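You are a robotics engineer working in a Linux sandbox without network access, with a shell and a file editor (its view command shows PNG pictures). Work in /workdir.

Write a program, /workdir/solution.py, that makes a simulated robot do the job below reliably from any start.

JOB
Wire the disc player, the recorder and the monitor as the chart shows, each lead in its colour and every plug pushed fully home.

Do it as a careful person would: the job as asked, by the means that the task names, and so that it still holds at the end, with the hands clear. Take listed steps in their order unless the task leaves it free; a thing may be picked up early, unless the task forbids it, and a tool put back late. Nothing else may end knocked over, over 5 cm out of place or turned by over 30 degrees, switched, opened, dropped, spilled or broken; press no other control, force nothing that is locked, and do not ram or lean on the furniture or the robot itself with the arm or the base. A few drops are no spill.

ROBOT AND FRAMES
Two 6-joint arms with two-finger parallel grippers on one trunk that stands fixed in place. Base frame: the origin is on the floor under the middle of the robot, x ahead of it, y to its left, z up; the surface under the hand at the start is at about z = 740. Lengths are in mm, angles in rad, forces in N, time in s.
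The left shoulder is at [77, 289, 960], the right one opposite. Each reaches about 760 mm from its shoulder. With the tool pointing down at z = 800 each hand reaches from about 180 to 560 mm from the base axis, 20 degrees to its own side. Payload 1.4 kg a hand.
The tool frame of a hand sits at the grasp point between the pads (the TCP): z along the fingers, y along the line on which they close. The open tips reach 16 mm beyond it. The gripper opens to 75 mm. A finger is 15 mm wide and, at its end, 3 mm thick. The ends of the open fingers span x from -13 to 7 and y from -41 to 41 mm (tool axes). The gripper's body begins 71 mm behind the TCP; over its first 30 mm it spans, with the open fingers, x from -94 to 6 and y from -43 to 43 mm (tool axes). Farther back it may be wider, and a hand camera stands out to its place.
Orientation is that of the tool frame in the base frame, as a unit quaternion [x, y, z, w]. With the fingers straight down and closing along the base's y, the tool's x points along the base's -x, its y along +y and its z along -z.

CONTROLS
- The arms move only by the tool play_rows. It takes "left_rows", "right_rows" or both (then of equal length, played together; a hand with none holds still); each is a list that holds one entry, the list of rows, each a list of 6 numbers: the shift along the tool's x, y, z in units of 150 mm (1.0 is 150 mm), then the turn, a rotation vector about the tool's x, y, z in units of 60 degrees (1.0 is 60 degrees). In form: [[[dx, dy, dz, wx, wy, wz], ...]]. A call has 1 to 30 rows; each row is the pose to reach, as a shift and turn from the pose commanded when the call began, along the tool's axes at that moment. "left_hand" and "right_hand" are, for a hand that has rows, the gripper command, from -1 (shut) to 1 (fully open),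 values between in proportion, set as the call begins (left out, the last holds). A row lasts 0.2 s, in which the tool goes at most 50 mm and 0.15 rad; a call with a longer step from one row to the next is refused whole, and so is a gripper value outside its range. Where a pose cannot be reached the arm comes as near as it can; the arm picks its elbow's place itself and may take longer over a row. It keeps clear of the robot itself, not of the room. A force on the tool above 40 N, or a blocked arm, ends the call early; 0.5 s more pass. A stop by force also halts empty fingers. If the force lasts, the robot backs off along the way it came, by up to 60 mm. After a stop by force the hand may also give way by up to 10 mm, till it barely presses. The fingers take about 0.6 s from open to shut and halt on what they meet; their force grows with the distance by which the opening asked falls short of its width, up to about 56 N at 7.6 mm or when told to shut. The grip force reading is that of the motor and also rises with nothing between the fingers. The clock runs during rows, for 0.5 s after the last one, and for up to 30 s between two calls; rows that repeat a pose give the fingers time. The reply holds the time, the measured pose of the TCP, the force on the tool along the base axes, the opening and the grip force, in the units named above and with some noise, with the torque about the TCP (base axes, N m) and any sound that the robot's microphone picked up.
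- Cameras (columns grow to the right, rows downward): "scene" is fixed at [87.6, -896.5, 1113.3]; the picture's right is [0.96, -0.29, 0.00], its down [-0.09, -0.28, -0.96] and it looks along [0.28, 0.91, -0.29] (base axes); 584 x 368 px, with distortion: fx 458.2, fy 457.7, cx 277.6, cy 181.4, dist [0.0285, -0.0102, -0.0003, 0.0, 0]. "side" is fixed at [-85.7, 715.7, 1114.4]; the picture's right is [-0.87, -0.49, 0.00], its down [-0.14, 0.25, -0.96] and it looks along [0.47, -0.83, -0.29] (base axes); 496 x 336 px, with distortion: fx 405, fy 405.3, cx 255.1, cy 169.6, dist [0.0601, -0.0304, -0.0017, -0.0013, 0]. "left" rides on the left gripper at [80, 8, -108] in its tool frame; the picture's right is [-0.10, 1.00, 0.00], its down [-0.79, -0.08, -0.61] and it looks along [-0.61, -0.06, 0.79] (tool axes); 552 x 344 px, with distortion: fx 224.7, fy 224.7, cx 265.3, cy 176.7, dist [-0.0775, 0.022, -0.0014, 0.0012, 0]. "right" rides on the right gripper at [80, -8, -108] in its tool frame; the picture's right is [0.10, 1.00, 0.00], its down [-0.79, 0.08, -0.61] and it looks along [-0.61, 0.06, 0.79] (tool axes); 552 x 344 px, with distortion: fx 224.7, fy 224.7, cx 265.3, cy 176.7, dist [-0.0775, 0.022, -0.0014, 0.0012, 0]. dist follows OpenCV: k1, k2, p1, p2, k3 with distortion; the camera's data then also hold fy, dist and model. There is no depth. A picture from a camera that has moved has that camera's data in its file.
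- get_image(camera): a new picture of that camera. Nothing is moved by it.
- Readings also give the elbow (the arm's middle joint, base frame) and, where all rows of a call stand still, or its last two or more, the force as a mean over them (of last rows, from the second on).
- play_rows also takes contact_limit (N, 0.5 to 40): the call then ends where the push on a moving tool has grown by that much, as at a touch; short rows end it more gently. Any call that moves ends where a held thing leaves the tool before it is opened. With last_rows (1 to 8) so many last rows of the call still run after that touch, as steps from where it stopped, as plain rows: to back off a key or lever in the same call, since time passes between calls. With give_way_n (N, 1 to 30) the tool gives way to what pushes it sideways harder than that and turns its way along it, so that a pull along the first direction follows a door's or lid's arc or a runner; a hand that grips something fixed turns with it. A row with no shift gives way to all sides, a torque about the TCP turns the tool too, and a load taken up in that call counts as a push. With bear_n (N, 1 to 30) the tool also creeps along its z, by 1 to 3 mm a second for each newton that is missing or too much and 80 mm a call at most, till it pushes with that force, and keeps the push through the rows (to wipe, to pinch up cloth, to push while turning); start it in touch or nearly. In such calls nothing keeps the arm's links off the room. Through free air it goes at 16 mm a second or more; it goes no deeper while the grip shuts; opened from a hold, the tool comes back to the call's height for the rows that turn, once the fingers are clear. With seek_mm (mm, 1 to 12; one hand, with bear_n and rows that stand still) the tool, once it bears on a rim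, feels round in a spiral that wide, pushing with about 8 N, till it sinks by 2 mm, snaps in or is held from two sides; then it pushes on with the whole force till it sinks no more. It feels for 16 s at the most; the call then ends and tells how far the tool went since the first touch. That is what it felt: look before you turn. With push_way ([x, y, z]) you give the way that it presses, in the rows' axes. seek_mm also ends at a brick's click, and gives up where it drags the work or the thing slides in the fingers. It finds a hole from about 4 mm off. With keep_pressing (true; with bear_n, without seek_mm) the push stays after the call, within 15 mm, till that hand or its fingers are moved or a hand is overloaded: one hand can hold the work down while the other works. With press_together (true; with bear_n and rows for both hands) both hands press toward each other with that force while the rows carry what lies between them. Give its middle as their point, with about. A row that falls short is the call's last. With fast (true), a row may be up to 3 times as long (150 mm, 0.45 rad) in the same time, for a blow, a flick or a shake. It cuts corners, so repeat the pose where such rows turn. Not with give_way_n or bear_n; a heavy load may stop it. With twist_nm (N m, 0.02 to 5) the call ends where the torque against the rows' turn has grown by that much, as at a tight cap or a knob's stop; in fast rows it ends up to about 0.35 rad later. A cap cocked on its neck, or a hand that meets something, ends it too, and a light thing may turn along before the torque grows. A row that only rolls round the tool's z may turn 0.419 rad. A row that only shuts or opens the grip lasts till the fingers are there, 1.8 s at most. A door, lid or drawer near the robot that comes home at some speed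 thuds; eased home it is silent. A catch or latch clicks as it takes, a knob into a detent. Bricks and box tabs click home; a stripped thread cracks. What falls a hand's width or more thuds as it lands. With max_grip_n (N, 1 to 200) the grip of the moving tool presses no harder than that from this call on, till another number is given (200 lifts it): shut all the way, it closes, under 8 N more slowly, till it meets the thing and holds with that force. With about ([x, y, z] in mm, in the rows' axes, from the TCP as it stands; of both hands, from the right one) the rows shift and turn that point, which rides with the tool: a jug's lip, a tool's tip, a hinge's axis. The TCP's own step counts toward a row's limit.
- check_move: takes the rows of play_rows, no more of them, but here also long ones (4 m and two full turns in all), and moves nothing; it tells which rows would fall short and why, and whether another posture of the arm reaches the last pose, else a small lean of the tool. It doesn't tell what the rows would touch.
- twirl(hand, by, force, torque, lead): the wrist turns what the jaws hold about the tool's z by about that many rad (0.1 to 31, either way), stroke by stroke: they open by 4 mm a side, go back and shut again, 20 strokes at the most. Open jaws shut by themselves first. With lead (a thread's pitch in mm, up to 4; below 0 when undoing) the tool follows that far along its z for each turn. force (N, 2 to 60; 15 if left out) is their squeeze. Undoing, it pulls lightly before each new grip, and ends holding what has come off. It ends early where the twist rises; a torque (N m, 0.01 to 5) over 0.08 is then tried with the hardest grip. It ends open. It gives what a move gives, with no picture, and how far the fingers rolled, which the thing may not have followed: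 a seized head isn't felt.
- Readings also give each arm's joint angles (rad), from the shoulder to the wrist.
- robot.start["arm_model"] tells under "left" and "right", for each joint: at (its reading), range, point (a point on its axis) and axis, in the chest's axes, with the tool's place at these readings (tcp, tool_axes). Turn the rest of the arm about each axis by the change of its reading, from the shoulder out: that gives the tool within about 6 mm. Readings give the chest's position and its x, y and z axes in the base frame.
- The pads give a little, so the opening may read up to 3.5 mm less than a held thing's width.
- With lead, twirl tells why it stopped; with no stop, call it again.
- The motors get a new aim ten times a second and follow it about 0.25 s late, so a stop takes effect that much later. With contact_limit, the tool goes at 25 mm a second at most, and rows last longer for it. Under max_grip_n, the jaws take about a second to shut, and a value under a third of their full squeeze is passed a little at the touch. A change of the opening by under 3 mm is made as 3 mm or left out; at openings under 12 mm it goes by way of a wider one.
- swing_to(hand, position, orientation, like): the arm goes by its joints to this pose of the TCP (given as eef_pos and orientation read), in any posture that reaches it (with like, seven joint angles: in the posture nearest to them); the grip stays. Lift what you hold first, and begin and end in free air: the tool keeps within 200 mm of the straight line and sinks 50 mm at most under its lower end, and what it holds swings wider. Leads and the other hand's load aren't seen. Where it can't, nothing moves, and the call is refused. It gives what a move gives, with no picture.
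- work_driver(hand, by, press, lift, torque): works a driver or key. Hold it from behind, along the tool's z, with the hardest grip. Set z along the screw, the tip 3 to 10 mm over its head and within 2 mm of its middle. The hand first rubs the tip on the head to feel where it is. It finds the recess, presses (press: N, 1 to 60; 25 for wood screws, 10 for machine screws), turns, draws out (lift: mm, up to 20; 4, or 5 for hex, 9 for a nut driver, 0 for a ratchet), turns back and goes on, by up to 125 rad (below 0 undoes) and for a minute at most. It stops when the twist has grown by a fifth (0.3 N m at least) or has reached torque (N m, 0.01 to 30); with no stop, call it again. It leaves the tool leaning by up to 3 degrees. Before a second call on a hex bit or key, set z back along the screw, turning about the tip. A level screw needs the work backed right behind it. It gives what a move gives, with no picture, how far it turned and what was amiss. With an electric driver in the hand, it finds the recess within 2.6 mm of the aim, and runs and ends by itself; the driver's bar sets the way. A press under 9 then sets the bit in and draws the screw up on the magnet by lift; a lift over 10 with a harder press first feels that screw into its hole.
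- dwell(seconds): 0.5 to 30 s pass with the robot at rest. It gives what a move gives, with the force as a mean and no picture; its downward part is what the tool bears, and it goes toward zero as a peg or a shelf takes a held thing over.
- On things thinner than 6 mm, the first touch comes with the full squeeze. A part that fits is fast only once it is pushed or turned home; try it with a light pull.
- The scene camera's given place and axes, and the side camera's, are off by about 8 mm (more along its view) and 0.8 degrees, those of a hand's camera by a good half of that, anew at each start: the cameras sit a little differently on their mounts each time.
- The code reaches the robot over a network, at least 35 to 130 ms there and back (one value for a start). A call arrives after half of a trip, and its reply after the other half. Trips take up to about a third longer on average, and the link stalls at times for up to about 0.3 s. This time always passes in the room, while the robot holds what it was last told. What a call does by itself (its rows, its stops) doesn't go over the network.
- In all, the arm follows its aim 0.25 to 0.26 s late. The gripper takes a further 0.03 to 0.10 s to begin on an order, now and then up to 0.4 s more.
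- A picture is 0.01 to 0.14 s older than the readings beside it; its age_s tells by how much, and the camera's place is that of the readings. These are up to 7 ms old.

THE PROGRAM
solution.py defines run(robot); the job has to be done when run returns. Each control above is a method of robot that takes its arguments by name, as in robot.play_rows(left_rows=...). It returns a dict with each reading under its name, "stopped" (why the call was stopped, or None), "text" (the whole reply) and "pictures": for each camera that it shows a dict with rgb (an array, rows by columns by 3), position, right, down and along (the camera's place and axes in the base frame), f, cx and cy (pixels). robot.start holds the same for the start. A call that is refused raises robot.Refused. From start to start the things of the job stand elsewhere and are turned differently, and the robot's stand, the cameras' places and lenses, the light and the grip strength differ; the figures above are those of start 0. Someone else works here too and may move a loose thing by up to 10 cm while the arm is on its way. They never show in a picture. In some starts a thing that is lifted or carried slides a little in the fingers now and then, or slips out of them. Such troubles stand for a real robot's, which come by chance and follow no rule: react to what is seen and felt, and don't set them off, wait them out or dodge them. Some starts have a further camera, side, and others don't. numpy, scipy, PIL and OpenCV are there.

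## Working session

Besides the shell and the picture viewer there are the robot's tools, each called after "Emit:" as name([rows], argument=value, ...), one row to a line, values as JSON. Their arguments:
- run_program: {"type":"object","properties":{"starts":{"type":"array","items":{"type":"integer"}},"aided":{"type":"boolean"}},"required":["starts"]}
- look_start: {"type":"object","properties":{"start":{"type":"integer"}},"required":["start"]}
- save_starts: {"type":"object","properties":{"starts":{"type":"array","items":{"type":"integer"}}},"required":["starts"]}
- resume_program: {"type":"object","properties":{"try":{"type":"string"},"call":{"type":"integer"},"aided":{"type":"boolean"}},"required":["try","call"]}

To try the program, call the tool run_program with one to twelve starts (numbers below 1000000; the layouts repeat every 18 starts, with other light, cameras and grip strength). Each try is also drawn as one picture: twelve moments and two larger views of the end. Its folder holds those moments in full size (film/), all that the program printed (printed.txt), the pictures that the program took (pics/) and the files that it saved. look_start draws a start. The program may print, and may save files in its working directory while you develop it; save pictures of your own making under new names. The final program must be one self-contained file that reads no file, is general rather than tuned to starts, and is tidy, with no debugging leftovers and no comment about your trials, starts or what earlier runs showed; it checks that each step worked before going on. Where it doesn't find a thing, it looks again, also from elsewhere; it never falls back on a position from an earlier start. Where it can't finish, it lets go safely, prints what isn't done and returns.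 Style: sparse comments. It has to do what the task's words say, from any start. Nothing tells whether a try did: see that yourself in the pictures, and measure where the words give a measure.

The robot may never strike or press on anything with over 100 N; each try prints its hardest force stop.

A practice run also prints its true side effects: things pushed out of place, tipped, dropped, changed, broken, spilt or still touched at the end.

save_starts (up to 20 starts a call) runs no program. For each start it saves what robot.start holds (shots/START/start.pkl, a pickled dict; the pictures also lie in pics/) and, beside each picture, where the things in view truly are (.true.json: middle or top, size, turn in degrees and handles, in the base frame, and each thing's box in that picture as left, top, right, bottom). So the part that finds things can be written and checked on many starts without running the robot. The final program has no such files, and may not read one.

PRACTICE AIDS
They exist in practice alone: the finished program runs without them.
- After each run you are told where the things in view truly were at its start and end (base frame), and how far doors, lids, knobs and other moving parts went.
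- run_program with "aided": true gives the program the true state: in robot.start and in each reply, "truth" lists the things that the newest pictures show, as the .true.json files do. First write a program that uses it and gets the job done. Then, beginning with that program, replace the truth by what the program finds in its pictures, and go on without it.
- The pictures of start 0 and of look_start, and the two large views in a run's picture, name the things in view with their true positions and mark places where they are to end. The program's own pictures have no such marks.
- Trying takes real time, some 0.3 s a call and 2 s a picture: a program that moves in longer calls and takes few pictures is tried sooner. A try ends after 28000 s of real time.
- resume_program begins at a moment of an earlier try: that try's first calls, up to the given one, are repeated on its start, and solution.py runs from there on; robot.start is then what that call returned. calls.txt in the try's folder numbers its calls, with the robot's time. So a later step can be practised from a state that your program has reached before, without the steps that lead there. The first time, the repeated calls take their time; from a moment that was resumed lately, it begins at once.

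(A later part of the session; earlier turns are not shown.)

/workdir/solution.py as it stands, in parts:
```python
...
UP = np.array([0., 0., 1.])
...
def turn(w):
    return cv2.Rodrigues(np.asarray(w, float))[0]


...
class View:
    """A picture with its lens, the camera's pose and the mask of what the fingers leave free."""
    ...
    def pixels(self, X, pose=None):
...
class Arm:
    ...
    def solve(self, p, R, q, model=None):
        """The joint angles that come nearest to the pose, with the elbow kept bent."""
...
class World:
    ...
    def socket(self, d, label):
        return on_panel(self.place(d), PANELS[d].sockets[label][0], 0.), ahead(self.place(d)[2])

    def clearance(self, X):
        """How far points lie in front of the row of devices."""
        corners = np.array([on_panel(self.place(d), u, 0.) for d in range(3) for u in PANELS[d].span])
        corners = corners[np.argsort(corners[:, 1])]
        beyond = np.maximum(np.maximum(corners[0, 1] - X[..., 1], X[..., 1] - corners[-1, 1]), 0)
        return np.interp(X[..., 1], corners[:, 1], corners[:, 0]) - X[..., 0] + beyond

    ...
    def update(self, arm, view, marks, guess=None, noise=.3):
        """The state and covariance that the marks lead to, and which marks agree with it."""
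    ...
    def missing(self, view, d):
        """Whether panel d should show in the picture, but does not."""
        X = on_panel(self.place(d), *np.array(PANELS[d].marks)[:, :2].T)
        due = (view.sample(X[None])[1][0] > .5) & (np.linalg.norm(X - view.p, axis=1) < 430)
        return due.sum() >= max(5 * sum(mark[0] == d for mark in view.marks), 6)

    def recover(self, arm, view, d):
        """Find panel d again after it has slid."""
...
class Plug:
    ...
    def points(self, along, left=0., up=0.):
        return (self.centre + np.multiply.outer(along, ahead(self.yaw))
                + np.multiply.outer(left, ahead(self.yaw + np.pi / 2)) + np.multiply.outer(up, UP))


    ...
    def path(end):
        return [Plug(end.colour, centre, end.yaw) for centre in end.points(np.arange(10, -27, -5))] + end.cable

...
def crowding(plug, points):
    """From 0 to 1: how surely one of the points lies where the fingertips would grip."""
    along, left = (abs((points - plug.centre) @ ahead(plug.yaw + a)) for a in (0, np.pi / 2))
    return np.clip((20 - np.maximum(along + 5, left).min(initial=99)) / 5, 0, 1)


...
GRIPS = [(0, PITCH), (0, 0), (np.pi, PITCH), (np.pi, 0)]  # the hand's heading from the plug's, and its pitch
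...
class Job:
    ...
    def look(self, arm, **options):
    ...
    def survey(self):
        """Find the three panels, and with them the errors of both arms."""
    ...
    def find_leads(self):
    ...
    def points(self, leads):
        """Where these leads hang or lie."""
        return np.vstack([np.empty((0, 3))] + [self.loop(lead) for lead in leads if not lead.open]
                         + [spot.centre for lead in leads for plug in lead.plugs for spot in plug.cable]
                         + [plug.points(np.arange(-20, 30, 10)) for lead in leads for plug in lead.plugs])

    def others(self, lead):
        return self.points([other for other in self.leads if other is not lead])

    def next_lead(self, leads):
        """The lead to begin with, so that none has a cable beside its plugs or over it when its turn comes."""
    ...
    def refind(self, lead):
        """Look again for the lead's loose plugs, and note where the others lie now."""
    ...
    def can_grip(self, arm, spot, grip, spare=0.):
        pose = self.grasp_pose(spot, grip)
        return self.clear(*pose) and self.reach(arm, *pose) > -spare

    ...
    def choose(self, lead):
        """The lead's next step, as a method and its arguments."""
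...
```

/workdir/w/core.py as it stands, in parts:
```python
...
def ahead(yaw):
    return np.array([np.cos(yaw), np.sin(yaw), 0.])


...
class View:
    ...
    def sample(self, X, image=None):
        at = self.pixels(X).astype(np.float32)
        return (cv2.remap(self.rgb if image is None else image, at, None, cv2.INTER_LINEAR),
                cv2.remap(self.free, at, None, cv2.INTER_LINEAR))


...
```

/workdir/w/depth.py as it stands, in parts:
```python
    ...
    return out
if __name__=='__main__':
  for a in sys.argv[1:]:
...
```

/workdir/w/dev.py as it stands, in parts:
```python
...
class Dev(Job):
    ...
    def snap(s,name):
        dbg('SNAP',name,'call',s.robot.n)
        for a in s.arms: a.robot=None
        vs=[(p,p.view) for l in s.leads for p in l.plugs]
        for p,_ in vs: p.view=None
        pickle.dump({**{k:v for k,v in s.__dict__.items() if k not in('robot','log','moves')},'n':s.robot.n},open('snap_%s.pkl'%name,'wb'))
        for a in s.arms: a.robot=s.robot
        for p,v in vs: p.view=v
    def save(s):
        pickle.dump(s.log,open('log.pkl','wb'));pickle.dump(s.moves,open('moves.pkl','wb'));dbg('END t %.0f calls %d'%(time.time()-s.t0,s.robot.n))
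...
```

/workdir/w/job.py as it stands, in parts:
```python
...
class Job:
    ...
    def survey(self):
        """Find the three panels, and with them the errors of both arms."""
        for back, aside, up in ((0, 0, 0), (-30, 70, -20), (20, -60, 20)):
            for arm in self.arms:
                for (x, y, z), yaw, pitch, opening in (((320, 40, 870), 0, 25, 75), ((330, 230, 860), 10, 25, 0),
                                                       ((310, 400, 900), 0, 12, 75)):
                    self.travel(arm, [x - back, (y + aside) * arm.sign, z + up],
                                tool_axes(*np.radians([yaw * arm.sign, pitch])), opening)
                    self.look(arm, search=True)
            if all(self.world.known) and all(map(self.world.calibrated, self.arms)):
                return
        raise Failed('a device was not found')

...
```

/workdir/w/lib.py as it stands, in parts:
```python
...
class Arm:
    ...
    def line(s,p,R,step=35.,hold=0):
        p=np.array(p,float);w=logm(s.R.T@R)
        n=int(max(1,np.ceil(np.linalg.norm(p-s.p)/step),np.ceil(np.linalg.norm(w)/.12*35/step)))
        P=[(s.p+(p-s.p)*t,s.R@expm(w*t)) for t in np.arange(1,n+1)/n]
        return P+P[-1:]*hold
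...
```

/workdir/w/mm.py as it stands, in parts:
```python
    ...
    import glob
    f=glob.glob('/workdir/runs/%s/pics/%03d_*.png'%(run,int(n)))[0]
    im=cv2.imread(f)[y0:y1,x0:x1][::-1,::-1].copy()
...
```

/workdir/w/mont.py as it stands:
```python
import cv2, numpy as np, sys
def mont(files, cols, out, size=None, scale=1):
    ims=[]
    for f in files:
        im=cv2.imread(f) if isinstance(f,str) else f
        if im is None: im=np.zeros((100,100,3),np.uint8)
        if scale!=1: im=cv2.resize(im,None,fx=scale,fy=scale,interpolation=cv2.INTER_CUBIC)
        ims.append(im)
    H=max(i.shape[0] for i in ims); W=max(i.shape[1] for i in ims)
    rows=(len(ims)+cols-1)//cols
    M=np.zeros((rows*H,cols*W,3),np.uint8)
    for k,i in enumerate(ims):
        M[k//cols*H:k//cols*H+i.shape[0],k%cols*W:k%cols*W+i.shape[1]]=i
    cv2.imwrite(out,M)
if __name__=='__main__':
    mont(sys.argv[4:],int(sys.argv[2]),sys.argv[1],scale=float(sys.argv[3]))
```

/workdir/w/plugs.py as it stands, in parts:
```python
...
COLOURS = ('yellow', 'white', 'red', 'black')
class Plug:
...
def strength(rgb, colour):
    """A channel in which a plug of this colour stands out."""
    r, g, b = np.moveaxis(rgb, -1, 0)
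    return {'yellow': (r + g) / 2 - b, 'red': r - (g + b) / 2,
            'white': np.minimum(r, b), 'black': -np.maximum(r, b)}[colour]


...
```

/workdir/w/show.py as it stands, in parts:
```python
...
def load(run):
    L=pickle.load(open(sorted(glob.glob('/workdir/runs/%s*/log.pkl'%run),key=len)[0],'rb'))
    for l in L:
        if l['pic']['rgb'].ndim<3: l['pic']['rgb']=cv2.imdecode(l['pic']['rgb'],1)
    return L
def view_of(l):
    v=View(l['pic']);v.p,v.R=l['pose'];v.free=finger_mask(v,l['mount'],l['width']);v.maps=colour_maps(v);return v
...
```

```bash
cd /workdir/w && cat dev.py stub.py t35.py show.py; sed -n 452,505p ../runs/062_start221/calls.txt | tr '\n' ';'; cat ../runs/062_start221/pics/581_right.json; ls ../runs/062_start221/pics | grep -v png | head -8
```

```text
import sys,time,pickle,traceback,builtins
sys.path.insert(0,'/workdir/w')
import job
from job import *
np.set_printoptions(precision=1,suppress=True,linewidth=200)
rad=np.radians
Plug.__repr__=lambda p:'<%s %.0f %.0f %.0f° w%.2f>'%(p.colour,p.centre[0],p.centre[1],np.degrees(p.yaw),p.worth)
_dbg=[]
def dbg(*a):
    if not _dbg: _dbg.append(open('dbg.txt','w'))
    _dbg[0].write(' '.join(str(x) for x in a)+'\n');_dbg[0].flush()
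class Cap(Exception): pass
class Counted:
    cap=750
    def __init__(s,r,n=0): s.r=r;s.n=n;s.start=r.start;s.Refused=r.Refused;s.truth=None;s.moves=[]
    def __getattr__(s,k):
        f=getattr(s.r,k)
        def g(**kw):
            s.n+=1
            if s.n>s.cap: raise Cap()
            r=f(**kw)
            if k=='get_image': s.last=r
            extra=[l for l in r.get('text','').split('\n') if ('out of reach' in l or not l.startswith(('left','right','time','chest','stops so far'))) and k!='get_image']
            if extra or r.get('stopped'): dbg('   TEXT',s.n,r.get('stopped'),extra)
            return r
        return g
class Dev(Job):
    def __init__(s,robot):
        s.log=[];s.moves=[];s.t0=time.time();Job.__init__(s,Counted(robot))
    def note(s,*w): dbg('[%d #%d]'%(s.robot.n,len(s.log)-1),*w)
    def look(s,a,**kw):
        w=s.world;b=w.camera(a,a.q);v=Job.look(s,a,**kw);r=s.robot.last;f=sys._getframe(1).f_code.co_name
        pic=dict(r['pictures'][a.side]);pic['rgb']=cv2.imencode('.png',pic['rgb'])[1]
        jump=v.p+140*v.R[:,2]-b[0]-140*b[1][:,2]
        s.log.append(dict(side=a.side,tag=f,pic=pic,q=a.q,order=a.order,play=a.play,width=a.width,pose=(v.p,v.R),mount=a.mount,x=w.x.copy(),truth=r.get('truth'),tool=w.tool(a),n=s.robot.n,marks=len(v.marks),jump=jump,lead=getattr(s,'now',None)))
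        if np.linalg.norm(jump)>8 or len(v.marks)<3: s.note('   look',f,a.side,len(v.marks),'jump',jump)
        return v
    def move(s,a,poses,*x,**kw):
        q0=a.q;ok=Job.move(s,a,poses,*x,**kw);p,R=s.world.tool(a)
        s.moves.append(dict(side=a.side,q0=q0,q=a.q,order=a.order,target=s.joints(a,*poses[-1]),lag=a.lag.copy(),err=p-poses[-1][0],kw=kw,tag=sys._getframe(1).f_code.co_name,slack=a.slack(a.q)))
        if np.linalg.norm(p-poses[-1][0])>7: s.note('   move',a.side,poses[-1][0],'err',p-poses[-1][0])
        return ok
    def wire(s,lead):
        if not lead.open: return
        s.now=lead.colour;s.snap('lead%d'%s.leads.index(lead));s.note('==== lead',lead.colour,lead.sockets,'t %.0f'%(time.time()-s.t0));return Job.wire(s,lead)
    def refind(s,lead):
        s.cur=lead;s.snap('p%d'%s.robot.n);return Job.refind(s,lead)
    def true(s,arm,socket,*w):
        T=s.robot.get_image(camera=arm.side).get('truth') or [];spot=s.world.socket(*socket)[0]
        T=[t for t in T if t['name']==s.now+' plug' and t['centre'][2]>760]
        if not T: return
        t=min(T,key=lambda t:np.linalg.norm(np.array(t['centre'])-spot))
        s.note('   true',*w,t['centre'],'tilt',t['tilt']-90,'yaw',t['yaw']+90)
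    def enter(s,arm,socket,tip):
        r=Job.enter(s,arm,socket,tip)
        if not r[1] or r[0]<4: s.true(arm,socket)
        return r
    def connect(s,lead,plug,spot,arm,grip,socket):
        Job.connect(s,lead,plug,spot,arm,grip,socket);s.after=socket
    def let_go(s,arm):
        Job.let_go(s,arm)
        if getattr(s,'after',None): s.after=None;s.look(arm)
    def snap(s,name):
        dbg('SNAP',name,'call',s.robot.n)
        for a in s.arms: a.robot=None
        vs=[(p,p.view) for l in s.leads for p in l.plugs]
        for p,_ in vs: p.view=None
        pickle.dump({**{k:v for k,v in s.__dict__.items() if k not in('robot','log','moves')},'n':s.robot.n},open('snap_%s.pkl'%name,'wb'))
        for a in s.arms: a.robot=s.robot
        for p,v in vs: p.view=v
    def save(s):
        pickle.dump(s.log,open('log.pkl','wb'));pickle.dump(s.moves,open('moves.pkl','wb'));dbg('END t %.0f calls %d'%(time.time()-s.t0,s.robot.n))
def resume(robot,run,name,cls=Dev):
    st=pickle.load(open('/workdir/runs/%s/snap_%s.pkl'%(run,name),'rb'))
    c=cls.__new__(cls);c.__dict__.update(st);c.robot=Counted(robot,st['n']);c.log=[];c.moves=[];c.t0=time.time()
    for a in c.arms: a.robot=c.robot
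    return c
import sys; sys.path.insert(0,'/workdir/w')
from dev import *
def run(robot):
    c=Dev(robot)
    try: c.work();c.finish()
    except (Failed,Cap) as why: print('Stopped',repr(why))
    finally: c.save()
from show import *
import re,job_v6
def case(run,n,L):
    j=Dev.__new__(Dev);j.__dict__.update(pickle.load(open('/workdir/runs/%s/snap_p%d.pkl'%(run,n),'rb')));j.note=lambda *a:None
    it=iter([l for l in L if l['n']>n and l['tag']=='scan']);j.scan=lambda x,y:view_of(next(it))
    Job.refind(j,j.cur);out=[]
    for cls in (job_v6.Job,Job):
        j.relay=lambda *a:cls.relay(j,*a);t=time.time();out.append(j.choose(j.cur))
    c=out[1];v=c[1].view;im=np.clip(v.rgb[...,::-1]*1.2,0,255).astype(np.uint8).copy()
    px=lambda X:tuple(np.round(v.pixels(X)).astype(int).tolist())
    for c,col in zip(out,((255,0,255),(0,255,0))):
        if c[0].__name__=='lay_anew':
            cv2.circle(im,px(c[2].centre),6,col,1);cv2.line(im,px(c[2].centre),px(c[5].centre),col,1);cv2.line(im,px(c[6].points(-20.)),px(c[6].points(20.)),col,2)
    im=cv2.resize(im[::-1,::-1][60:344,80:480],None,fx=1.1,fy=1.1);cv2.putText(im,'%s %d t%.0f'%(run[-2:],n,time.time()-t),(4,16),0,.55,(0,255,0),1);return im
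ims=[]
for run,ns in eval(sys.argv[1]).items():
    L=load(run);S=sorted(int(re.findall(r'_p(\d+)',f)[0]) for f in glob.glob('/workdir/runs/%s/snap_p*.pkl'%run))
    for n in ns: ims.append(case(run,max(s for s in S if s<n),L))
mont(ims,4,'a.png')
import sys;sys.path.insert(0,'/workdir/w')
from dev import *
from mont import mont
import glob
def load(run):
    L=pickle.load(open(sorted(glob.glob('/workdir/runs/%s*/log.pkl'%run),key=len)[0],'rb'))
    for l in L:
        if l['pic']['rgb'].ndim<3: l['pic']['rgb']=cv2.imdecode(l['pic']['rgb'],1)
    return L
def view_of(l):
    v=View(l['pic']);v.p,v.R=l['pose'];v.free=finger_mask(v,l['mount'],l['width']);v.maps=colour_maps(v);return v
def world_of(l):
    w=World();w.x=l['x'].copy();w.known=[True]*3;return w
NEAR=(156,90,416,290)
def show(run,sel,cols=3,crop=None,scale=1,out='/workdir/w/a.png',gain=1.2):
    L=load(run);ims=[]
    for i,l in enumerate(L):
        if not (sel(i,l) if callable(sel) else i in sel): continue
        im=l['pic']['rgb'][::-1,::-1,::-1]
        if crop: im=im[crop[1]:crop[3],crop[0]:crop[2]]
        im=cv2.resize(np.clip(im*gain,0,255).astype(np.uint8),None,fx=scale,fy=scale,interpolation=cv2.INTER_CUBIC)
        cv2.putText(im,'%d %s %s'%(i,l['side'][0],l['tag']),(4,16),0,.55,(0,255,0),1);ims.append(im)
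    mont(ims,cols,out)
452 769.4 s play_rows;453 771.2 s play_rows;454 772.5 s play_rows;455 776.1 s play_rows;456 776.2 s get_image;457 782.1 s play_rows;458 782.2 s get_image;459 785.0 s play_rows;460 786.2 s play_rows;461 787.4 s play_rows;462 787.5 s get_image;463 788.9 s play_rows;464 790.8 s play_rows;465 792.0 s play_rows;466 796.2 s play_rows;467 796.3 s get_image;468 802.3 s play_rows;469 802.4 s get_image;470 804.5 s play_rows;471 805.9 s play_rows;472 807.1 s play_rows;473 807.2 s get_image;474 809.5 s play_rows;475 810.7 s play_rows;476 812.5 s play_rows;477 813.7 s play_rows;478 818.9 s play_rows;479 819.0 s get_image;480 825.0 s play_rows;481 826.1 s play_rows;482 828.0 s play_rows;483 829.4 s play_rows;484 834.6 s play_rows;485 835.9 s play_rows;486 837.7 s play_rows;487 838.9 s play_rows;488 842.7 s play_rows;489 842.8 s get_image;490 848.0 s play_rows;491 849.2 s play_rows;492 851.2 s play_rows;493 852.6 s play_rows;494 854.9 s play_rows;495 856.5 s play_rows;496 857.7 s play_rows;497 859.5 s play_rows;498 860.7 s play_rows;499 864.8 s play_rows;500 864.9 s get_image;501 868.1 s play_rows;502 868.2 s get_image;503 871.5 s play_rows;504 871.6 s get_image;505 875.7 s play_rows;{"position": [330.6, -302.5, 1022.3], "right": [-0.1203, 0.9921, 0.035], "down": [0.7476, 0.0673, 0.6607], "along": [0.6532, 0.1056, -0.7498], "f": 224.7, "cx": 265.3, "cy": 176.7, "fy": 224.7, "dist": [-0.0775, 0.022, -0.0014, 0.0012, 0], "model": "radial", "age_s": 0.025}000_left.json
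000_right.json
000_scene.json
000_side.json
004_left.json
007_left.json
010_left.json
013_right.json
```

```bash
cd /workdir/w && cat > s_survey.py <<'E'
import sys; sys.path.insert(0,'/workdir/w')
from dev import *
def run(robot):
    c=Dev(robot)
    try: c.survey();c.find_leads();c.snap('found');c.next_lead(c.leads)
    finally: c.save()
E
cp s_survey.py ../solution.py; sed -n 330,614p core.py
```

```text
            J = self.jacobian(q) * np.repeat([1, 200], 3)[:, None]
            error = np.r_[p - p1, 200 * turn_of(R @ R1.T)]
            step = np.linalg.solve(J.T @ J + np.eye(6), J.T @ error)
            J = J * np.where(step < 0, q > low, q < high)
            step = np.linalg.solve(J.T @ J + np.eye(6), J.T @ error)
            q = np.clip(q + step * min(1, .4 / (abs(step).max() + 1e-12)), low, high)
            if abs(step).max() < 1e-4:
                break
        return q

    def weight(self, q):
        """The rough torque of gravity on each joint, N m."""
        p, R, points, axes = self.chain(q)
        masses = np.array([0, 1.4, 1., .45, .4, .75])
        centres = np.array([points[0], points[1:3].mean(0), points[2:4].mean(0), points[4], points[5],
                            p + R @ [-35, 0, -90]])
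        return np.array([axes[j] @ np.cross(masses[j:] @ (centres[j:] - points[j]), -9.81e-3 * UP) for j in range(6)])

    def slack(self, q):
        """How far an order must lead each joint to overcome its friction."""
        return [.007, .002, .002, .013, .013, .012] + abs(self.weight(q)) * [0, .0019, .0026, .004, 0, 0]

    def told_mount(self, view, p, R):
        """The camera's pose on the hand as the robot believes it to be."""
        self.mounts.append(np.r_[(view.p - p) @ R, turn_of(R.T @ view.R)])
        mount = np.median(self.mounts, 0)
        return mount[:3], turn(mount[3:])

    def read(self, reply):
        self.width = reply[self.side + '_width']
        self.arrive(np.array(reply[self.side + '_joint angles'])[JOINTS])

    def arrive(self, q):
        self.play = np.clip(self.play + (q - self.q) / .0035, -1, 1)
        self.q = q

    def send(self, orders, opening=None):
        """Play joint orders as rows; steps that are too long are split."""
        path = [self.order]
        for q in np.clip(orders, *(self.limits + [.01, -.01]).T):
            (p0, R0), (p1, R1) = self.chain(path[-1])[:2], self.chain(q)[:2]
            n = int(max(np.linalg.norm(p1 - p0) / 44, np.linalg.norm(turn_of(R0.T @ R1)) / .13)) + 1
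            path += list(np.linspace(path[-1], q, n + 1)[1:])
        options = {} if opening is None else {self.side + '_hand': float(np.clip(opening / 37.55 - 1, -1, 1))}
        for k in range(1, len(path), 30):
            p0, R0 = self.chain(self.order)[:2]
            rows = [np.r_[(p - p0) @ R0 / 150, turn_of(R0.T @ R) * 3 / np.pi].tolist()
                    for p, R, _, _ in map(self.chain, path[k:k + 30])]
            reply = self.robot.play_rows(**{self.side + '_rows': [rows]}, **options)
            self.read(reply)
            self.snapped |= 'snap' in reply['text']
            self.order = path[k:k + 30][-1]
            if reply['stopped']:
                self.other.read(reply)
                self.order, self.other.order = self.q, self.other.q
                return False
            if 'out of reach' in reply['text']:
                self.read(self.robot.play_rows(**{self.side + '_rows': [[[0] * 6] * 3]}))
                self.order = self.q + self.lead(self.q, self.play)
                return False
        return True

    def strain(self):
        """How far the tool trails its order."""
        return np.linalg.norm(self.chain(self.order)[0] - self.chain(self.q)[0])

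    def lead(self, q, way, slow=1):
        return np.where(way > 0, self.lag[slow, 1], self.lag[slow, 0]) * self.slack(q)

    def follow(self, path, slow, opening=None, rest=1, learn=True):
        """Go through joint positions, leading each joint by its friction, which is learnt in free air."""
        lead, way, last, orders = self.order - self.q, np.zeros(6), self.q, []
        for q in path:
            moves = abs(q - last) > 6e-4
            way[moves] = np.sign(q - last)[moves]
            last = np.where(moves, q, last)
            orders.append(q + np.where(way == 0, lead, self.lead(q, way, slow)))
        done = self.send(orders + orders[-1:] * rest, opening)
        if done and learn:
            felt = (self.order - self.q) / self.slack(self.q)
            for k, s in enumerate((-1, 1)):
                self.lag[slow, k] += .6 * (way == s) * (s * np.clip(s * felt, -.5, 2.8) - self.lag[slow, k])
        return done

    def creep(self, path):
        """Short steps in which each joint keeps its present lead, unless it turns round."""
        way = path[-1] - self.q
        lead = np.where(way * self.play > 0, self.order - self.q, self.lead(self.q, way))
        self.send([np.where(abs(way) > 5e-4, q + lead, self.order) for q in path + path[-1:]])

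    def reaches(self, p, R, model):
        """The margin, in rad, by which the arm can take this pose."""
        heading = np.arctan2(*(p - self.points[0])[1::-1]) * self.axes[0, 2]
        q = self.solve(p, R, self.solve(p, R, np.array([heading, .6, 1.2, .4, 1.57, 0])), model)
        told, axes = self.chain(q)[:2]
        if np.linalg.norm(model(q)[0] - p) > 1 or (abs(told + HAND @ axes.T) < STAND).all(1).any():
            return -1.
        return min((q - self.limits[:, 0] - [0, 0, .45, 0, 0, 0]).min(), (self.limits[:, 1] - q).min())


# ---------------------------------------------------------------- where things truly are

class World:
    """A Kalman filter over the panels' places and the errors of both arms, fed by the hand cameras."""

    # offsets, play, sag, base tilt, mount, and what remains of the camera's pose
    ARM_SPREAD = np.r_[.025, .02, .025, .05, .05, .05, [.003] * 6, .001, .001, .002, .01, .01, .003, .012, .012,
                       [2.5] * 3, [.007] * 3, [.7] * 3, [.004] * 3]

    def __init__(self):
        self.x = np.r_[520, 280, 0, 520, 150, 0, 520, -230, 0, 740 + SOCKET_HEIGHT, np.zeros(64)]
        self.P = np.diag(np.r_[[60, 300, .2] * 3, 1.5, self.ARM_SPREAD, self.ARM_SPREAD] ** 2)
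        self.known = [False] * 3
        self.seen_at = {}

    @property
    def table(self):
        return self.x[9] - SOCKET_HEIGHT

    def place(self, d, x=None):
        x = self.x if x is None else x
        return (*x[3 * d:3 * d + 3], x[9])

    def socket(self, d, label):
        return on_panel(self.place(d), PANELS[d].sockets[label][0], 0.), ahead(self.place(d)[2])

    def clearance(self, X):
        """How far points lie in front of the row of devices."""
        corners = np.array([on_panel(self.place(d), u, 0.) for d in range(3) for u in PANELS[d].span])
        corners = corners[np.argsort(corners[:, 1])]
        beyond = np.maximum(np.maximum(corners[0, 1] - X[..., 1], X[..., 1] - corners[-1, 1]), 0)
        return np.interp(X[..., 1], corners[:, 1], corners[:, 0]) - X[..., 0] + beyond

    @staticmethod
    def part(arm):
        return slice(10, 42) if arm.side == 'left' else slice(42, 74)

    def calibrated(self, arm):
        return self.P.diagonal()[self.part(arm)][:6].max() < .03 ** 2

    def camera(self, arm, q, x=None, slopes=False):
        e = (self.x if x is None else x)[self.part(arm)]
        weight = arm.weight(q)
        p, R, points, axes = arm.chain(q + e[:6] + e[6:12] * arm.play + e[12:18] * weight)
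        tilt, rest, base = turn([*e[18:20], 0]), turn(e[29:32]), arm.points[0]
        tcp = base + tilt @ (p - base) + e[26:29]
        R = rest @ tilt @ R
        p, Rc = tcp + R @ (arm.mount[0] + e[20:23]), R @ arm.mount[1] @ turn(e[23:26])
        if not slopes:
            return p, Rc

        def about(axes, point):
            return np.vstack([np.cross(axes, p - point).T, axes.T])

        joints, zero = about(axes, points), np.zeros((3, 3))
        return (p, Rc), np.hstack([joints, joints * arm.play, joints * weight, about(np.eye(3)[:2], base),
                                   np.vstack([R, zero]), np.vstack([zero, Rc]), np.vstack([np.eye(3), zero]),
                                   about(np.eye(3), tcp)])

    def tool(self, arm, q=None):
        p, R = self.camera(arm, arm.q if q is None else q)
        R = R @ arm.mount[1].T
        return p - R @ arm.mount[0], R

    def age(self, arm, doubt=1.):
        """Forget the remainder of the last picture as the arm moves on."""
        moved = abs(arm.q - self.seen_at.get(arm.side, arm.q + 1)).max()
        self.seen_at[arm.side] = arm.q
        keep = .85 * np.exp(-moved / .15)
        k = np.arange(74)[self.part(arm)][26:]
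        self.x[k] *= keep
        self.P[k] *= keep
        self.P[:, k] *= keep
        self.P[k, k] += (1 - keep ** 2) * (doubt * self.ARM_SPREAD[26:]) ** 2
        self.P[range(9), range(9)] += np.tile([.1, .1, .0004], 3) ** 2

    def update(self, arm, view, marks, guess=None, noise=.3):
        """The state and covariance that the marks lead to, and which marks agree with it."""
        x = self.x.copy() if guess is None else guess
        d, u, v, seen, score = map(np.array, zip(*marks))
        rows = np.arange(len(d))
        for soft in (30, 10, 4, 2, 1.2, 1):
            pose, slopes = self.camera(arm, arm.q, x, True)
            yaw = x[3 * d + 2]
            X = on_panel((x[3 * d], x[3 * d + 1], yaw, x[9]), u, v)
            px = view.pixels(X, pose)
            G = np.stack([view.pixels(X + e * .01, pose) - px for e in np.eye(3)], -1) * 100
            H = np.zeros((len(d), 2, 74))
            H[rows, :, 3 * d], H[rows, :, 3 * d + 1], H[:, :, 9] = G[..., 0], G[..., 1], G[..., 2]
            H[rows, :, 3 * d + 2] = G[..., 0] * (u * np.cos(yaw))[:, None] + G[..., 1] * (u * np.sin(yaw))[:, None]
            H[:, :, self.part(arm)] = np.concatenate([-G, np.cross(G, (X - pose[0])[:, None])], -1) @ slopes
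            miss = np.linalg.norm(seen - px, axis=1)
            spread = noise * np.where(v == 0, 1, 1.4) * (1 + 5 * np.maximum(.9 - score, 0))
            H = H.reshape(-1, 74)
            S = H @ self.P @ H.T + np.diag(np.repeat(spread ** 2 * (1 + (miss / soft) ** 2) ** 2, 2))
            gain = np.linalg.solve(S, H @ self.P).T
            x = self.x + gain @ ((seen - px).ravel() + H @ (x - self.x))
        P = self.P - gain @ H @ self.P
        return x, (P + P.T) / 2, miss < 1.3

    def track(self, arm, view, panels, x=None, margins=(6,)):
        """Match the panels' marks and fit the state to them, without adopting it."""
        x, P, marks = self.x if x is None else x, self.P, []
        for margin in margins:
            view.p, view.R = self.camera(arm, arm.q, x)
            marks = [m for d in panels for m in match_marks(view, d, self.place(d, x), margin)]
            if len(marks) < 2:
                return self.x, self.P, []
            x, P, good = self.update(arm, view, marks, x.copy())
            marks = list(itertools.compress(marks, good))
        return x, P, marks

    def search(self, arm, view, d):
        """Look for panel d anywhere in the picture."""
        view.p, view.R = self.camera(arm, arm.q)
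        pairs = []
        for a, b in itertools.combinations(socket_candidates(view, d, self.x[9]), 2):
            gap = (a[2] - view.p) / (a[2] - view.p)[0] - (b[2] - view.p) / (b[2] - view.p)[0]
            if a[1] != b[1] and abs(gap[2]) < .35 * abs(gap[1]) and 400 < view.p[0] + (b[1] - a[1]) / gap[1] < 700:
                pairs.append((a[0] + b[0], (b[1] - a[1]) / gap[1],
                              [(d, s[1], 0, view.pixels(s[2]), 1) for s in (a, b)], a))
        best = None
        for _, depth, marks, a in sorted(pairs, key=lambda p: -p[0])[:6]:
            x = self.x.copy()
            spot = view.p + (a[2] - view.p) / (a[2] - view.p)[0] * depth
            x[3 * d:3 * d + 3] = spot[0], spot[1] + a[1], 0
            eye = view.p, view.R
            x = self.update(arm, view, marks, x, 1.)[0]
            x, P, marks = self.track(arm, view, [d], x, (10, 6, 3))
            view.p, view.R = eye
            worth = sum(m[4] > .8 for m in marks)
            if worth >= 6 and (best is None or worth > best[0]):
                best = worth, x, P
        if best:
            _, self.x, self.P = best
            self.known[d] = True
        return bool(best)

    def loosen(self, d, by):
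        """Allow for device d having slid."""
        k = np.arange(3 * d, 3 * d + 3)
        self.P[k, k] += (by * np.array([1, .5, .003])) ** 2

    def missing(self, view, d):
        """Whether panel d should show in the picture, but does not."""
        X = on_panel(self.place(d), *np.array(PANELS[d].marks)[:, :2].T)
        due = (view.sample(X[None])[1][0] > .5) & (np.linalg.norm(X - view.p, axis=1) < 430)
        return due.sum() >= max(5 * sum(mark[0] == d for mark in view.marks), 6)

    def recover(self, arm, view, d):
        """Find panel d again after it has slid."""
        def worth(fit):
            return sum(mark[4] - .65 for mark in fit[2])

        before, best = self.P.copy(), (None, None, [])
        self.loosen(d, 35)
        for shift in ((0, 0, 0), (15, -10, .08), (15, 10, -.08), (35, 0, 0), (-30, 0, 0),
                      (0, 20, 0), (0, -20, 0), (60, 0, 0)):
            x = self.x.copy()
            x[3 * d:3 * d + 3] += shift
            best = max(best, self.track(arm, view, [d], x, (22, 8, 3)), key=worth)
        if worth(best) > .45 and len(best[2]) > 2:
            self.x, self.P, view.marks = best
        elif not self.search(arm, view, d):
            self.P = before
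        view.p, view.R = self.camera(arm, arm.q)
        return self.P is not before

    def observe(self, arm, view, doubt=1., search=False):
        """Take in a hand picture; afterwards the view has its true pose and the marks that were seen."""
        self.age(arm, doubt)
        view.marks = []
        panels = [d for d in range(3) if self.known[d]]
        if search and not self.calibrated(arm):
            for d in (1, 0, 2):
                self.search(arm, view, d)
        else:
            x, P, marks = self.track(arm, view, panels, margins=(12, 4) if search or doubt > 1 else (5,))
            if len(marks) >= 2:
                self.x, self.P = x, P
            for d in range(3):
                if search and not self.known[d]:
                    self.search(arm, view, d)
            view.marks = marks
        view.p, view.R = self.camera(arm, arm.q)
```

Emit:
run_program(starts=[221])

```text
start 221: the program ran to its end; ended at 74 s after 26 calls; force stops 0; side effects: none; picture: runs/063_start221/film.png
truly, at the start (base frame, mm): yellow lead middle [384.0, 371.0, 743.0]; yellow plug middle [497.0, 373.0, 746.0], turned -110.0 degrees; yellow plug middle [470.0, 298.0, 746.0], turned -110.0 degrees; white lead middle [399.0, 49.0, 743.0]; white plug middle [506.0, 72.0, 746.0], turned -99.0 degrees; white plug middle [493.0, -7.0, 746.0], turned -99.0 degrees; red lead middle [275.0, 56.0, 743.0]; red plug middle [361.0, 127.0, 746.0], turned -71.0 degrees; red plug middle [387.0, 52.0, 747.0], turned -71.0 degrees; black lead middle [363.0, -202.0, 744.0]; black plug middle [455.0, -149.0, 746.0], turned -84.0 degrees; black plug middle [468.0, -229.0, 746.0], turned -80.0 degrees; yellow lead middle [358.0, -391.0,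 743.0]; yellow plug middle [468.0, -368.0, 746.0], turned -99.0 degrees; yellow plug middle [456.0, -447.0, 746.0], turned -99.0 degrees; white lead middle [347.0, -217.0, 743.0]
truly, at the end (base frame, mm): yellow lead middle [384.0, 371.0, 743.0]; yellow plug middle [497.0, 373.0, 746.0], turned -110.0 degrees; yellow plug middle [470.0, 298.0, 746.0], turned -110.0 degrees; white lead middle [399.0, 49.0, 743.0]; white plug middle [506.0, 72.0, 746.0], turned -99.0 degrees; white plug middle [493.0, -7.0, 746.0], turned -99.0 degrees; red lead middle [275.0, 56.0, 743.0]; red plug middle [361.0, 127.0, 746.0], turned -71.0 degrees; red plug middle [387.0, 52.0, 747.0], turned -71.0 degrees; black lead middle [363.0, -202.0, 744.0]; black plug middle [455.0, -149.0, 746.0], turned -84.0 degrees; black plug middle [468.0, -229.0, 746.0], turned -80.0 degrees; yellow lead middle [358.0, -391.0, 743.0]; yellow plug middle [468.0, -368.0, 746.0], turned -99.0 degrees; yellow plug middle [456.0, -447.0, 746.0], turned -99.0 degrees; white lead middle [347.0, -217.0, 743.0]
```

```bash
cd /workdir/w && cp solution_v8.py ../solution.py && cat > replay.py <<'E'
from show import *
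import json
class Fake:
    class Refused(Exception): pass
    def get_image(s,camera): return s.reply
def pic_of(run,n):
    f=glob.glob('/workdir/runs/%s/pics/%03d_*.png'%(run,n))[0]
    p=json.load(open(f[:-4]+'.json'));p['rgb']=cv2.imread(f)[...,::-1].copy();return f[:-4].split('_')[-1],p
def job_of(run,name='found'):
    j=Job.__new__(Job);j.__dict__.update(pickle.load(open('/workdir/runs/%s/snap_%s.pkl'%(run,name),'rb')));j.robot=Fake();j.note=lambda *a:None
    return j
def see(j,run,n,width=0,**kw):
    side,p=pic_of(run,n);a=j.arms[side=='right'];a.width=width
    v=View(p);m=np.median(a.mounts,0);R=v.R@turn(m[3:]).T;P=v.p-R@m[:3]
    heading=np.arctan2(*(P-a.points[0])[1::-1])*a.axes[0,2]
    a.q=a.order=a.solve(P,R,a.solve(P,R,np.array([heading,.6,1.2,.4,1.57,0])))
    j.robot.reply={'text':'','pictures':{side:p}}
    v=Job.look(j,a,**kw)
    for d in range(3):
        if j.world.missing(v,d): j.world.recover(a,v,d)
    return v
def draw(v,c,plugs=(),crop=(80,40,480,344),sc=1.6,label=''):
    im=cv2.resize(np.clip(v.rgb[...,::-1]*1.2,0,255).astype(np.uint8),None,fx=sc,fy=sc,interpolation=cv2.INTER_CUBIC)
    px=lambda X:tuple(np.round((v.pixels(X)+.5)*sc-.5).astype(int).tolist())
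    for p in plugs:
        cv2.line(im,px(p.points(-13.)),px(p.points(13.)),(255,0,255),1)
        for s in p.cable: cv2.circle(im,px(s.centre-UP*4),1,(0,0,255),-1)
    if c and c[0].__name__=='lay_anew':
        col=(0,255,0);cv2.circle(im,px(c[2].centre),8,col,1);cv2.line(im,px(c[2].centre),px(c[5].centre),col,1);cv2.line(im,px(c[6].points(-20.)),px(c[6].points(20.)),col,2);cv2.circle(im,px(c[6].points(20.)),3,col,-1)
    elif c: cv2.circle(im,px(c[1].centre),14,(255,255,0),2)
    x0,y0,x1,y1=(int(k*sc) for k in crop)
    im=im[::-1,::-1][y0:y1,x0:x1].copy();cv2.putText(im,label,(4,16),0,.55,(0,255,0),1);return im
E
cat > t40.py <<'E'
from replay import *
j=job_of('063_start221');run='062_start221'
for n in (404,440,471): see(j,run,n,doubt=1.5)
lead=j.leads[5]
for l in j.leads[:5]: l.open=[];l.plugs=[]
ims=[]
for n in (471,508,519,532,542,554,581,595):
    if n==508: lead.open=[lead.sockets[0]];lead.plugs=[max(lead.plugs,key=lambda p:p.centre[1])]
    v=see(j,run,n,doubt=1.5);j.scan=lambda x,y:v
    try:
        j.refind(lead);c=j.choose(lead)
    except Failed as e: c=None;print(e)
    print(n,lead.plugs,[len(p.cable) for p in lead.plugs],c and (c[0].__name__,c[1:3],c[3].side,c[4:]),[j.world.clearance(p.centre) for p in lead.plugs])
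    if n==471:
        for p in lead.plugs: print('   ',p,[j.can_grip(a,p,GRIPS[0]) for a in j.arms],crowding(p,j.others(lead)))
        print([j.world.socket(*s)[0] for s in lead.sockets])
    ims.append(draw(v,c,lead.plugs,crop=(130,60,410,344),label=str(n)))
    if c:
        if c[0].__name__=='lay_anew' and n>519: lead.laid.append(c[6].centre)
        if n>471: lead.misses+=[c[2].centre]*(1+(n>508))
mont(ims,4,'a.png')
E
python3 t40.py
```

```text
471 [<yellow 423 -461 -11° w1.69>, <yellow 439 -382 -10° w1.18>] [23, 28] ('connect', (<yellow 423 -461 -11° w1.69>, <yellow 423 -461 -11° w1.69>), 'right', ((0, np.float64(0.4886921905584123)), (2, 'VIDEO IN'))) [np.float64(83.759494521975), np.float64(73.66420025665042)]
    <yellow 423 -461 -11° w1.69> [False, np.True_] 0.0
    <yellow 439 -382 -10° w1.18> [False, np.True_] 0.9023019214798434
[array([ 536.3, -108.7,  785.4]), array([ 515.7, -336.9,  785.4])]
508 [<yellow 442 -366 -71° w1.18>] [36] ('connect', (<yellow 442 -366 -71° w1.18>, <yellow 442 -366 -71° w1.18>), 'right', ((0, np.float64(0.4886921905584123)), (1, 'VIDEO OUT'))) [np.float64(71.40691402146217)]
519 [<yellow 445 -367 -73° w1.18>] [7] ('connect', (<yellow 445 -367 -73° w1.18>, <yellow 445 -367 -73° w1.18>), 'right', ((0, np.float64(0.4886921905584123)), (1, 'VIDEO OUT'))) [np.float64(68.82631948107087)]
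532 [<yellow 447 -368 -74° w1.18>] [38] ('lay_anew', (<yellow 447 -368 -74° w1.18>, <yellow 432 -315 -66° w0.00>), 'right', ((0, np.float64(0.4886921905584123)), <yellow 319 -338 4° w0.00>, <yellow 374 -342 -4° w0.00>)) [np.float64(66.33875025635831)]
542 [<yellow 478 -348 -47° w1.18>] [38] ('lay_anew', (<yellow 478 -348 -47° w1.18>, <yellow 348 -280 27° w0.00>), 'right', ((0, np.float64(0.4886921905584123)), <yellow 319 -245 22° w0.00>, <yellow 441 -326 -53° w0.00>)) [np.float64(37.62298089616479)]
554 [<yellow 459 -324 179° w1.18>] [1] ('lay_anew', (<yellow 459 -324 179° w1.18>, <yellow 459 -324 179° w1.18>), 'right', ((3.141592653589793, np.float64(0.4886921905584123)), <yellow 426 -403 80° w0.00>, <yellow 426 -403 80° w0.00>)) [np.float64(57.4442502046453)]
a yellow plug lies out of reach
581 [<yellow 481 -328 157° w1.18>] [7] None [np.float64(35.83323271024011)]
595 [<yellow 473 -324 15° w1.18>] [38] ('lay_anew', (<yellow 473 -324 15° w1.18>, <yellow 378 -341 21° w0.00>), 'right', ((0, np.float64(0.4886921905584123)), <yellow 299 -425 45° w0.00>, <yellow 378 -371 39° w0.00>)) [np.float64(44.34740994414415)]
```

View /workdir/w/a.png

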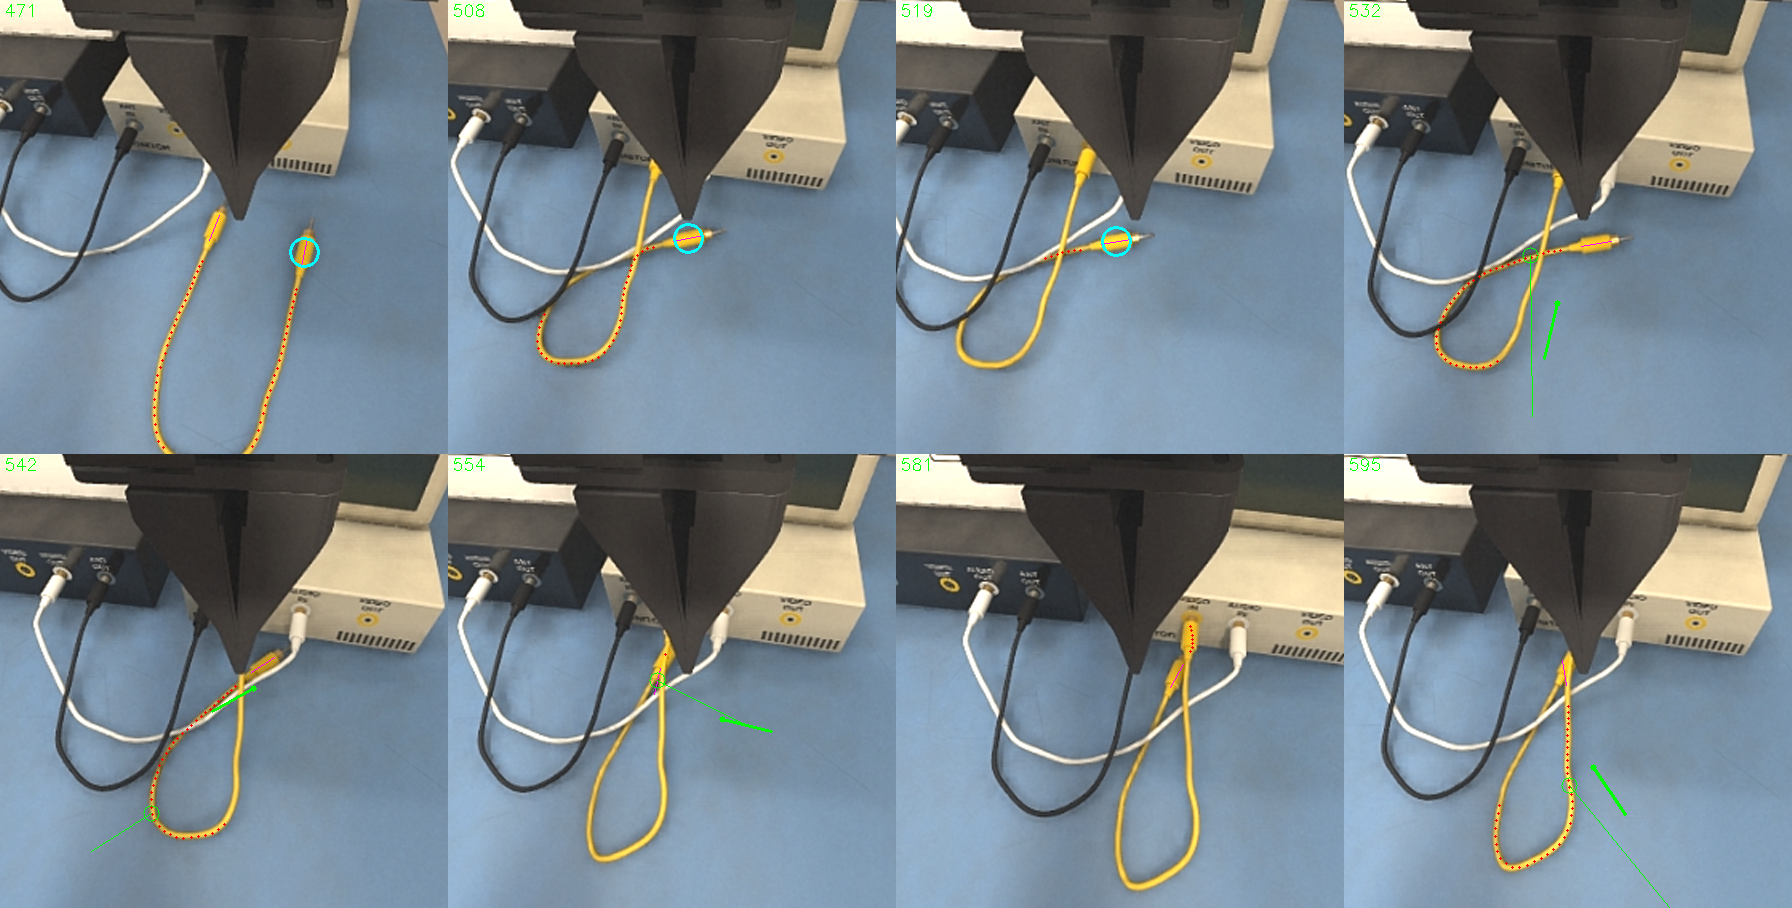

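```bash
cd /workdir/w && for d in ../runs/0[3-6]*; do n=$(ls $d/snap_p*.pkl 2>/dev/null | wc -l); [ -f $d/log.pkl ] && [ $n -gt 0 ] && echo -n "$(basename $d):$n "; done; echo; nproc; free -g | head -2
```

```text
030_start2:2 031_start11:6 031_start2:6 031_start4:14 031_start6:62 031_start8:6 031_start9:9 039_start12:18 039_start13:34 039_start14:18 039_start15:20 039_start16:18 039_start3:15 049_start20:14 049_start24:12 049_start31:35 049_start32:36 050_start35:16 050_start43:30 050_start49:26 050_start50:15 051_start18:20 051_start19:12 051_start21:12 051_start22:12 051_start23:18 051_start67:16 052_start26:27 052_start27:17 052_start28:17 052_start29:24 052_start30:20 052_start33:15 052_start34:25 052_start38:14 053_start26:8 
2
               total        used        free      shared  buff/cache   available
Mem:               3           0           3           0           0           3
```

```bash
cd /workdir/w && cat > mkset.py <<'E'
from replay import *
import re,os
out=[]
for d in sorted(glob.glob('/workdir/runs/0[345]*')):
    run=os.path.basename(d)
    if not os.path.exists(d+'/log.pkl') or int(run[:3])<39: continue
    S=sorted(int(re.findall(r'_p(\d+)',f)[0]) for f in glob.glob(d+'/snap_p*.pkl'))
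    if not S: continue
    L=pickle.load(open(d+'/log.pkl','rb'))
    for n in S:
        j=job_of(run,'p%d'%n);lead=j.cur
        if len(lead.open)!=1 or len(lead.plugs)!=1: continue
        for l in j.leads:
            for k in ('laid','unsure','misses'): l.__dict__.setdefault(k,[])
            l.__dict__.setdefault('looks',0)
        ls=[l for l in L if l['n']>n]
        k=0
        while k<len(ls) and ls[k]['tag']=='scan': k+=1
        if not k: continue
        nxt=[dict(tag=l['tag'],n=l['n']) for l in ls[k:k+3]]
        out.append(dict(run=run,n=n,logs=ls[:min(k,5)],nxt=nxt))
    print(run,len(out),flush=True)
pickle.dump(out,open('fixedset.pkl','wb'))
E
python3 mkset.py | tail -3; ls -la fixedset.pkl; python3 - <<'E'
import sys;sys.path.insert(0,'/workdir/w')
import pickle
from dev import *
D=pickle.load(open('/workdir/w/fixedset.pkl','rb'))
print(len(D),sum(d['logs'][0]['truth'] is not None for d in D),[len(d['logs']) for d in D].count(1))
print(next(d['logs'][0]['truth'] for d in D if d['logs'][0]['truth'])[:3])
E
```

```text
052_start34 316
052_start38 322
053_start26 328
-rw-r--r-- 1 agent agent 92519032 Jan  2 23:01 fixedset.pkl
328 328 237
[{'name': 'yellow lead', 'centre': [358.0, 481.0, 743.0], 'corners': [[429.0, 534.0, 746.0], [301.0, 495.0, 742.0], [311.0, 442.0, 742.0], [443.0, 455.0, 746.0]], 'top_z': 746.0}, {'name': 'yellow plug', 'centre': [455.0, 539.0, 746.0], 'size': [13.0, 13.0, 56.0], 'yaw': -80.0, 'tilt': 90, 'foot_top_z': [740.0, 753.0]}, {'name': 'yellow plug', 'centre': [469.0, 460.0, 746.0], 'size': [13.0, 13.0, 56.0], 'yaw': -80.0, 'tilt': 90, 'foot_top_z': [740.0, 753.0]}]
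```

```bash
cd /workdir/w && cat > t41.py <<'E'
from replay import *
D=pickle.load(open('fixedset.pkl','rb'))
def prep(d):
    j=job_of(d['run'],'p%d'%d['n'])
    for l in j.leads:
        for k in ('laid','unsure','misses'): l.__dict__.setdefault(k,[])
        l.__dict__.setdefault('looks',0)
    vs=[]
    for l in d['logs']:
        l=dict(l,pic=dict(l['pic'],rgb=cv2.imdecode(l['pic']['rgb'],1)));vs.append((view_of(l),l))
    it=iter(vs)
    def scan(x,y):
        v,l=next(it,vs[-1]);j.world.x=l['x'].copy();return v
    j.scan=scan
    return j,vs
if __name__=='__main__':
  out=[]
  for i,d in enumerate(D):
    j,vs=prep(d);lead=j.cur
    try: j.refind(lead)
    except Failed: print(i,'not found');out.append(None);continue
    p=lead.plugs[0];k=[v for v,_ in vs].index(p.view)
    T=vs[k][1]['truth'];sock=[s for s in lead.sockets if s not in lead.open][0]
    out.append(dict(k=k,centre=p.centre,yaw=p.yaw,colour=p.colour,sock=j.world.socket(*sock),table=j.world.table,x=j.world.x.copy(),cable=np.array([s.centre for s in p.cable])))
  pickle.dump(out,open('fixeddet.pkl','wb'))
E
time python3 t41.py
```

```text
real	6m39.808s
user	6m41.760s
sys	0m0.764s
```

```bash
cd /workdir/w && ls -la fixeddet.pkl fixedset.pkl && cmp ../solution.py solution_v8.py && echo same
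```

```text
-rw-r--r-- 1 agent agent   560263 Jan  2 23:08 fixeddet.pkl
-rw-r--r-- 1 agent agent 92519032 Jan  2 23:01 fixedset.pkl
same
```

```bash
cd /workdir/w && cat > tr2.py <<'E'
from plugs import *
def cable_map(view, colour):
    """From 0 to 1: how much each pixel looks like this cable; a half where it could be hidden."""
    ridge = cv2.morphologyEx(strength(view.rgb, colour), cv2.MORPH_TOPHAT, np.ones((11, 11)))
    core = (view.maps[colour] * view.free > .7) & (ridge > 5)
    level = np.median(ridge[core]) if core.any() else 30.
    others = np.max([view.maps[c] for c in COLOURS if c != colour], 0)
    own = np.maximum(np.clip((ridge / level - .2) / .55, 0, 1) * (1 - others), .8*view.maps[colour])
    return np.maximum(own * view.free, .5 * np.maximum(others, 1 - view.free)).astype(np.float32)

def course(view, colour, start, yaw, heights, W=300, K=1.5, K2=0.):
    seen = cable_map(view, colour)
    bends = np.linspace(-.45, .45, 13)
    paths, yaws, scores = start[None, None], np.array([[yaw]]), np.zeros(1)
    beams=[]
    for z in heights:
        new = yaws[:, -1:] + bends
        step = np.stack([np.cos(new), np.sin(new), 0 * new], -1) * 5
        X = paths[:, -1:] + step
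        X[..., 2] = z
        total = (scores[:, None] + (view.sample(X, seen)[0] + view.sample(X - step / 2, seen)[0]) / 2 - K * bends ** 2).ravel()
        X, new = X.reshape(-1, 3), new.ravel()
        order = np.argsort(-total)
        cells = np.c_[X[order, :2] / 2.5, new[order] / .2].round()
        keep = order[np.sort(np.unique(cells, axis=0, return_index=True)[1])[:W]]
        parent = keep // len(bends)
        paths, yaws, scores = np.hstack([paths[parent], X[keep, None]]), np.c_[yaws[parent], new[keep]], total[keep]
        beams.append((paths, yaws, scores))
    return beams
E
cat > t42.py <<'E'
from replay import *
from tr2 import *
D=pickle.load(open('fixedset.pkl','rb'));R=pickle.load(open('fixeddet.pkl','rb'))
def case(i):
    d,r=D[i],R[i];l=d['logs'][r['k']];l=dict(l,pic=dict(l['pic'],rgb=cv2.imdecode(l['pic']['rgb'],1)));return view_of(l),r,l
def run(v,r,**kw):
    spot,way=r['sock'];n=76
    z=r['table']+np.interp(np.arange(1,n+1)*5,(0,30,110),(45,38,3))
    return course(v,r['colour'],spot-41*way,np.arctan2(-way[1],-way[0]),z,**kw)
if __name__=='__main__':
  res=[];ims=[]
  for i in range(len(D)):
    if R[i] is None: continue
    v,r,l=case(i);t=time.time();B=run(v,r);t=time.time()-t
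    P,Y,S=B[67];P=P[0];Y=Y[0]
    ext=np.vstack([P,P[-1]+np.outer(np.arange(1,9)*5,ahead(Y[-1]))])
    g=np.linalg.norm((ext-r['centre'])[:,:2],axis=1);k=55+g[55:].argmin()
    dy=np.degrees((Y[min(k,len(Y)-1)-2]-r['yaw']+np.pi)%(2*np.pi)-np.pi)
    res.append((i,k,g[k],dy,S[0]/68))
    if g[k]>8 or abs(dy)>35:
        p=Plug(r['colour'],r['centre'],r['yaw']);p.cable=[Plug('',x+UP*4) for x in P]
        ims.append(draw(v,None,[p],crop=(90,70,470,344),sc=1.0,label='%d g%.0f k%d a%.0f s%.2f'%(i,g[k],k,dy,S[0]/68)))
  res=np.array(res);print(len(res),len(ims),t);ok=res[:,2]<8
  print(np.percentile(res[ok,1],[2,10,50,90,98]),np.percentile(res[ok,4],[1,5,50]))
  pickle.dump(ims,open('ims.pkl','wb'));mont(ims[:20],5,'a.png')
E
time python3 t42.py
```

```text
328 55 0.1883993148803711
[64. 66. 69. 71. 72.] [0.8 0.9 1. ]
real	1m10.997s
user	1m10.929s
sys	0m0.172s
```

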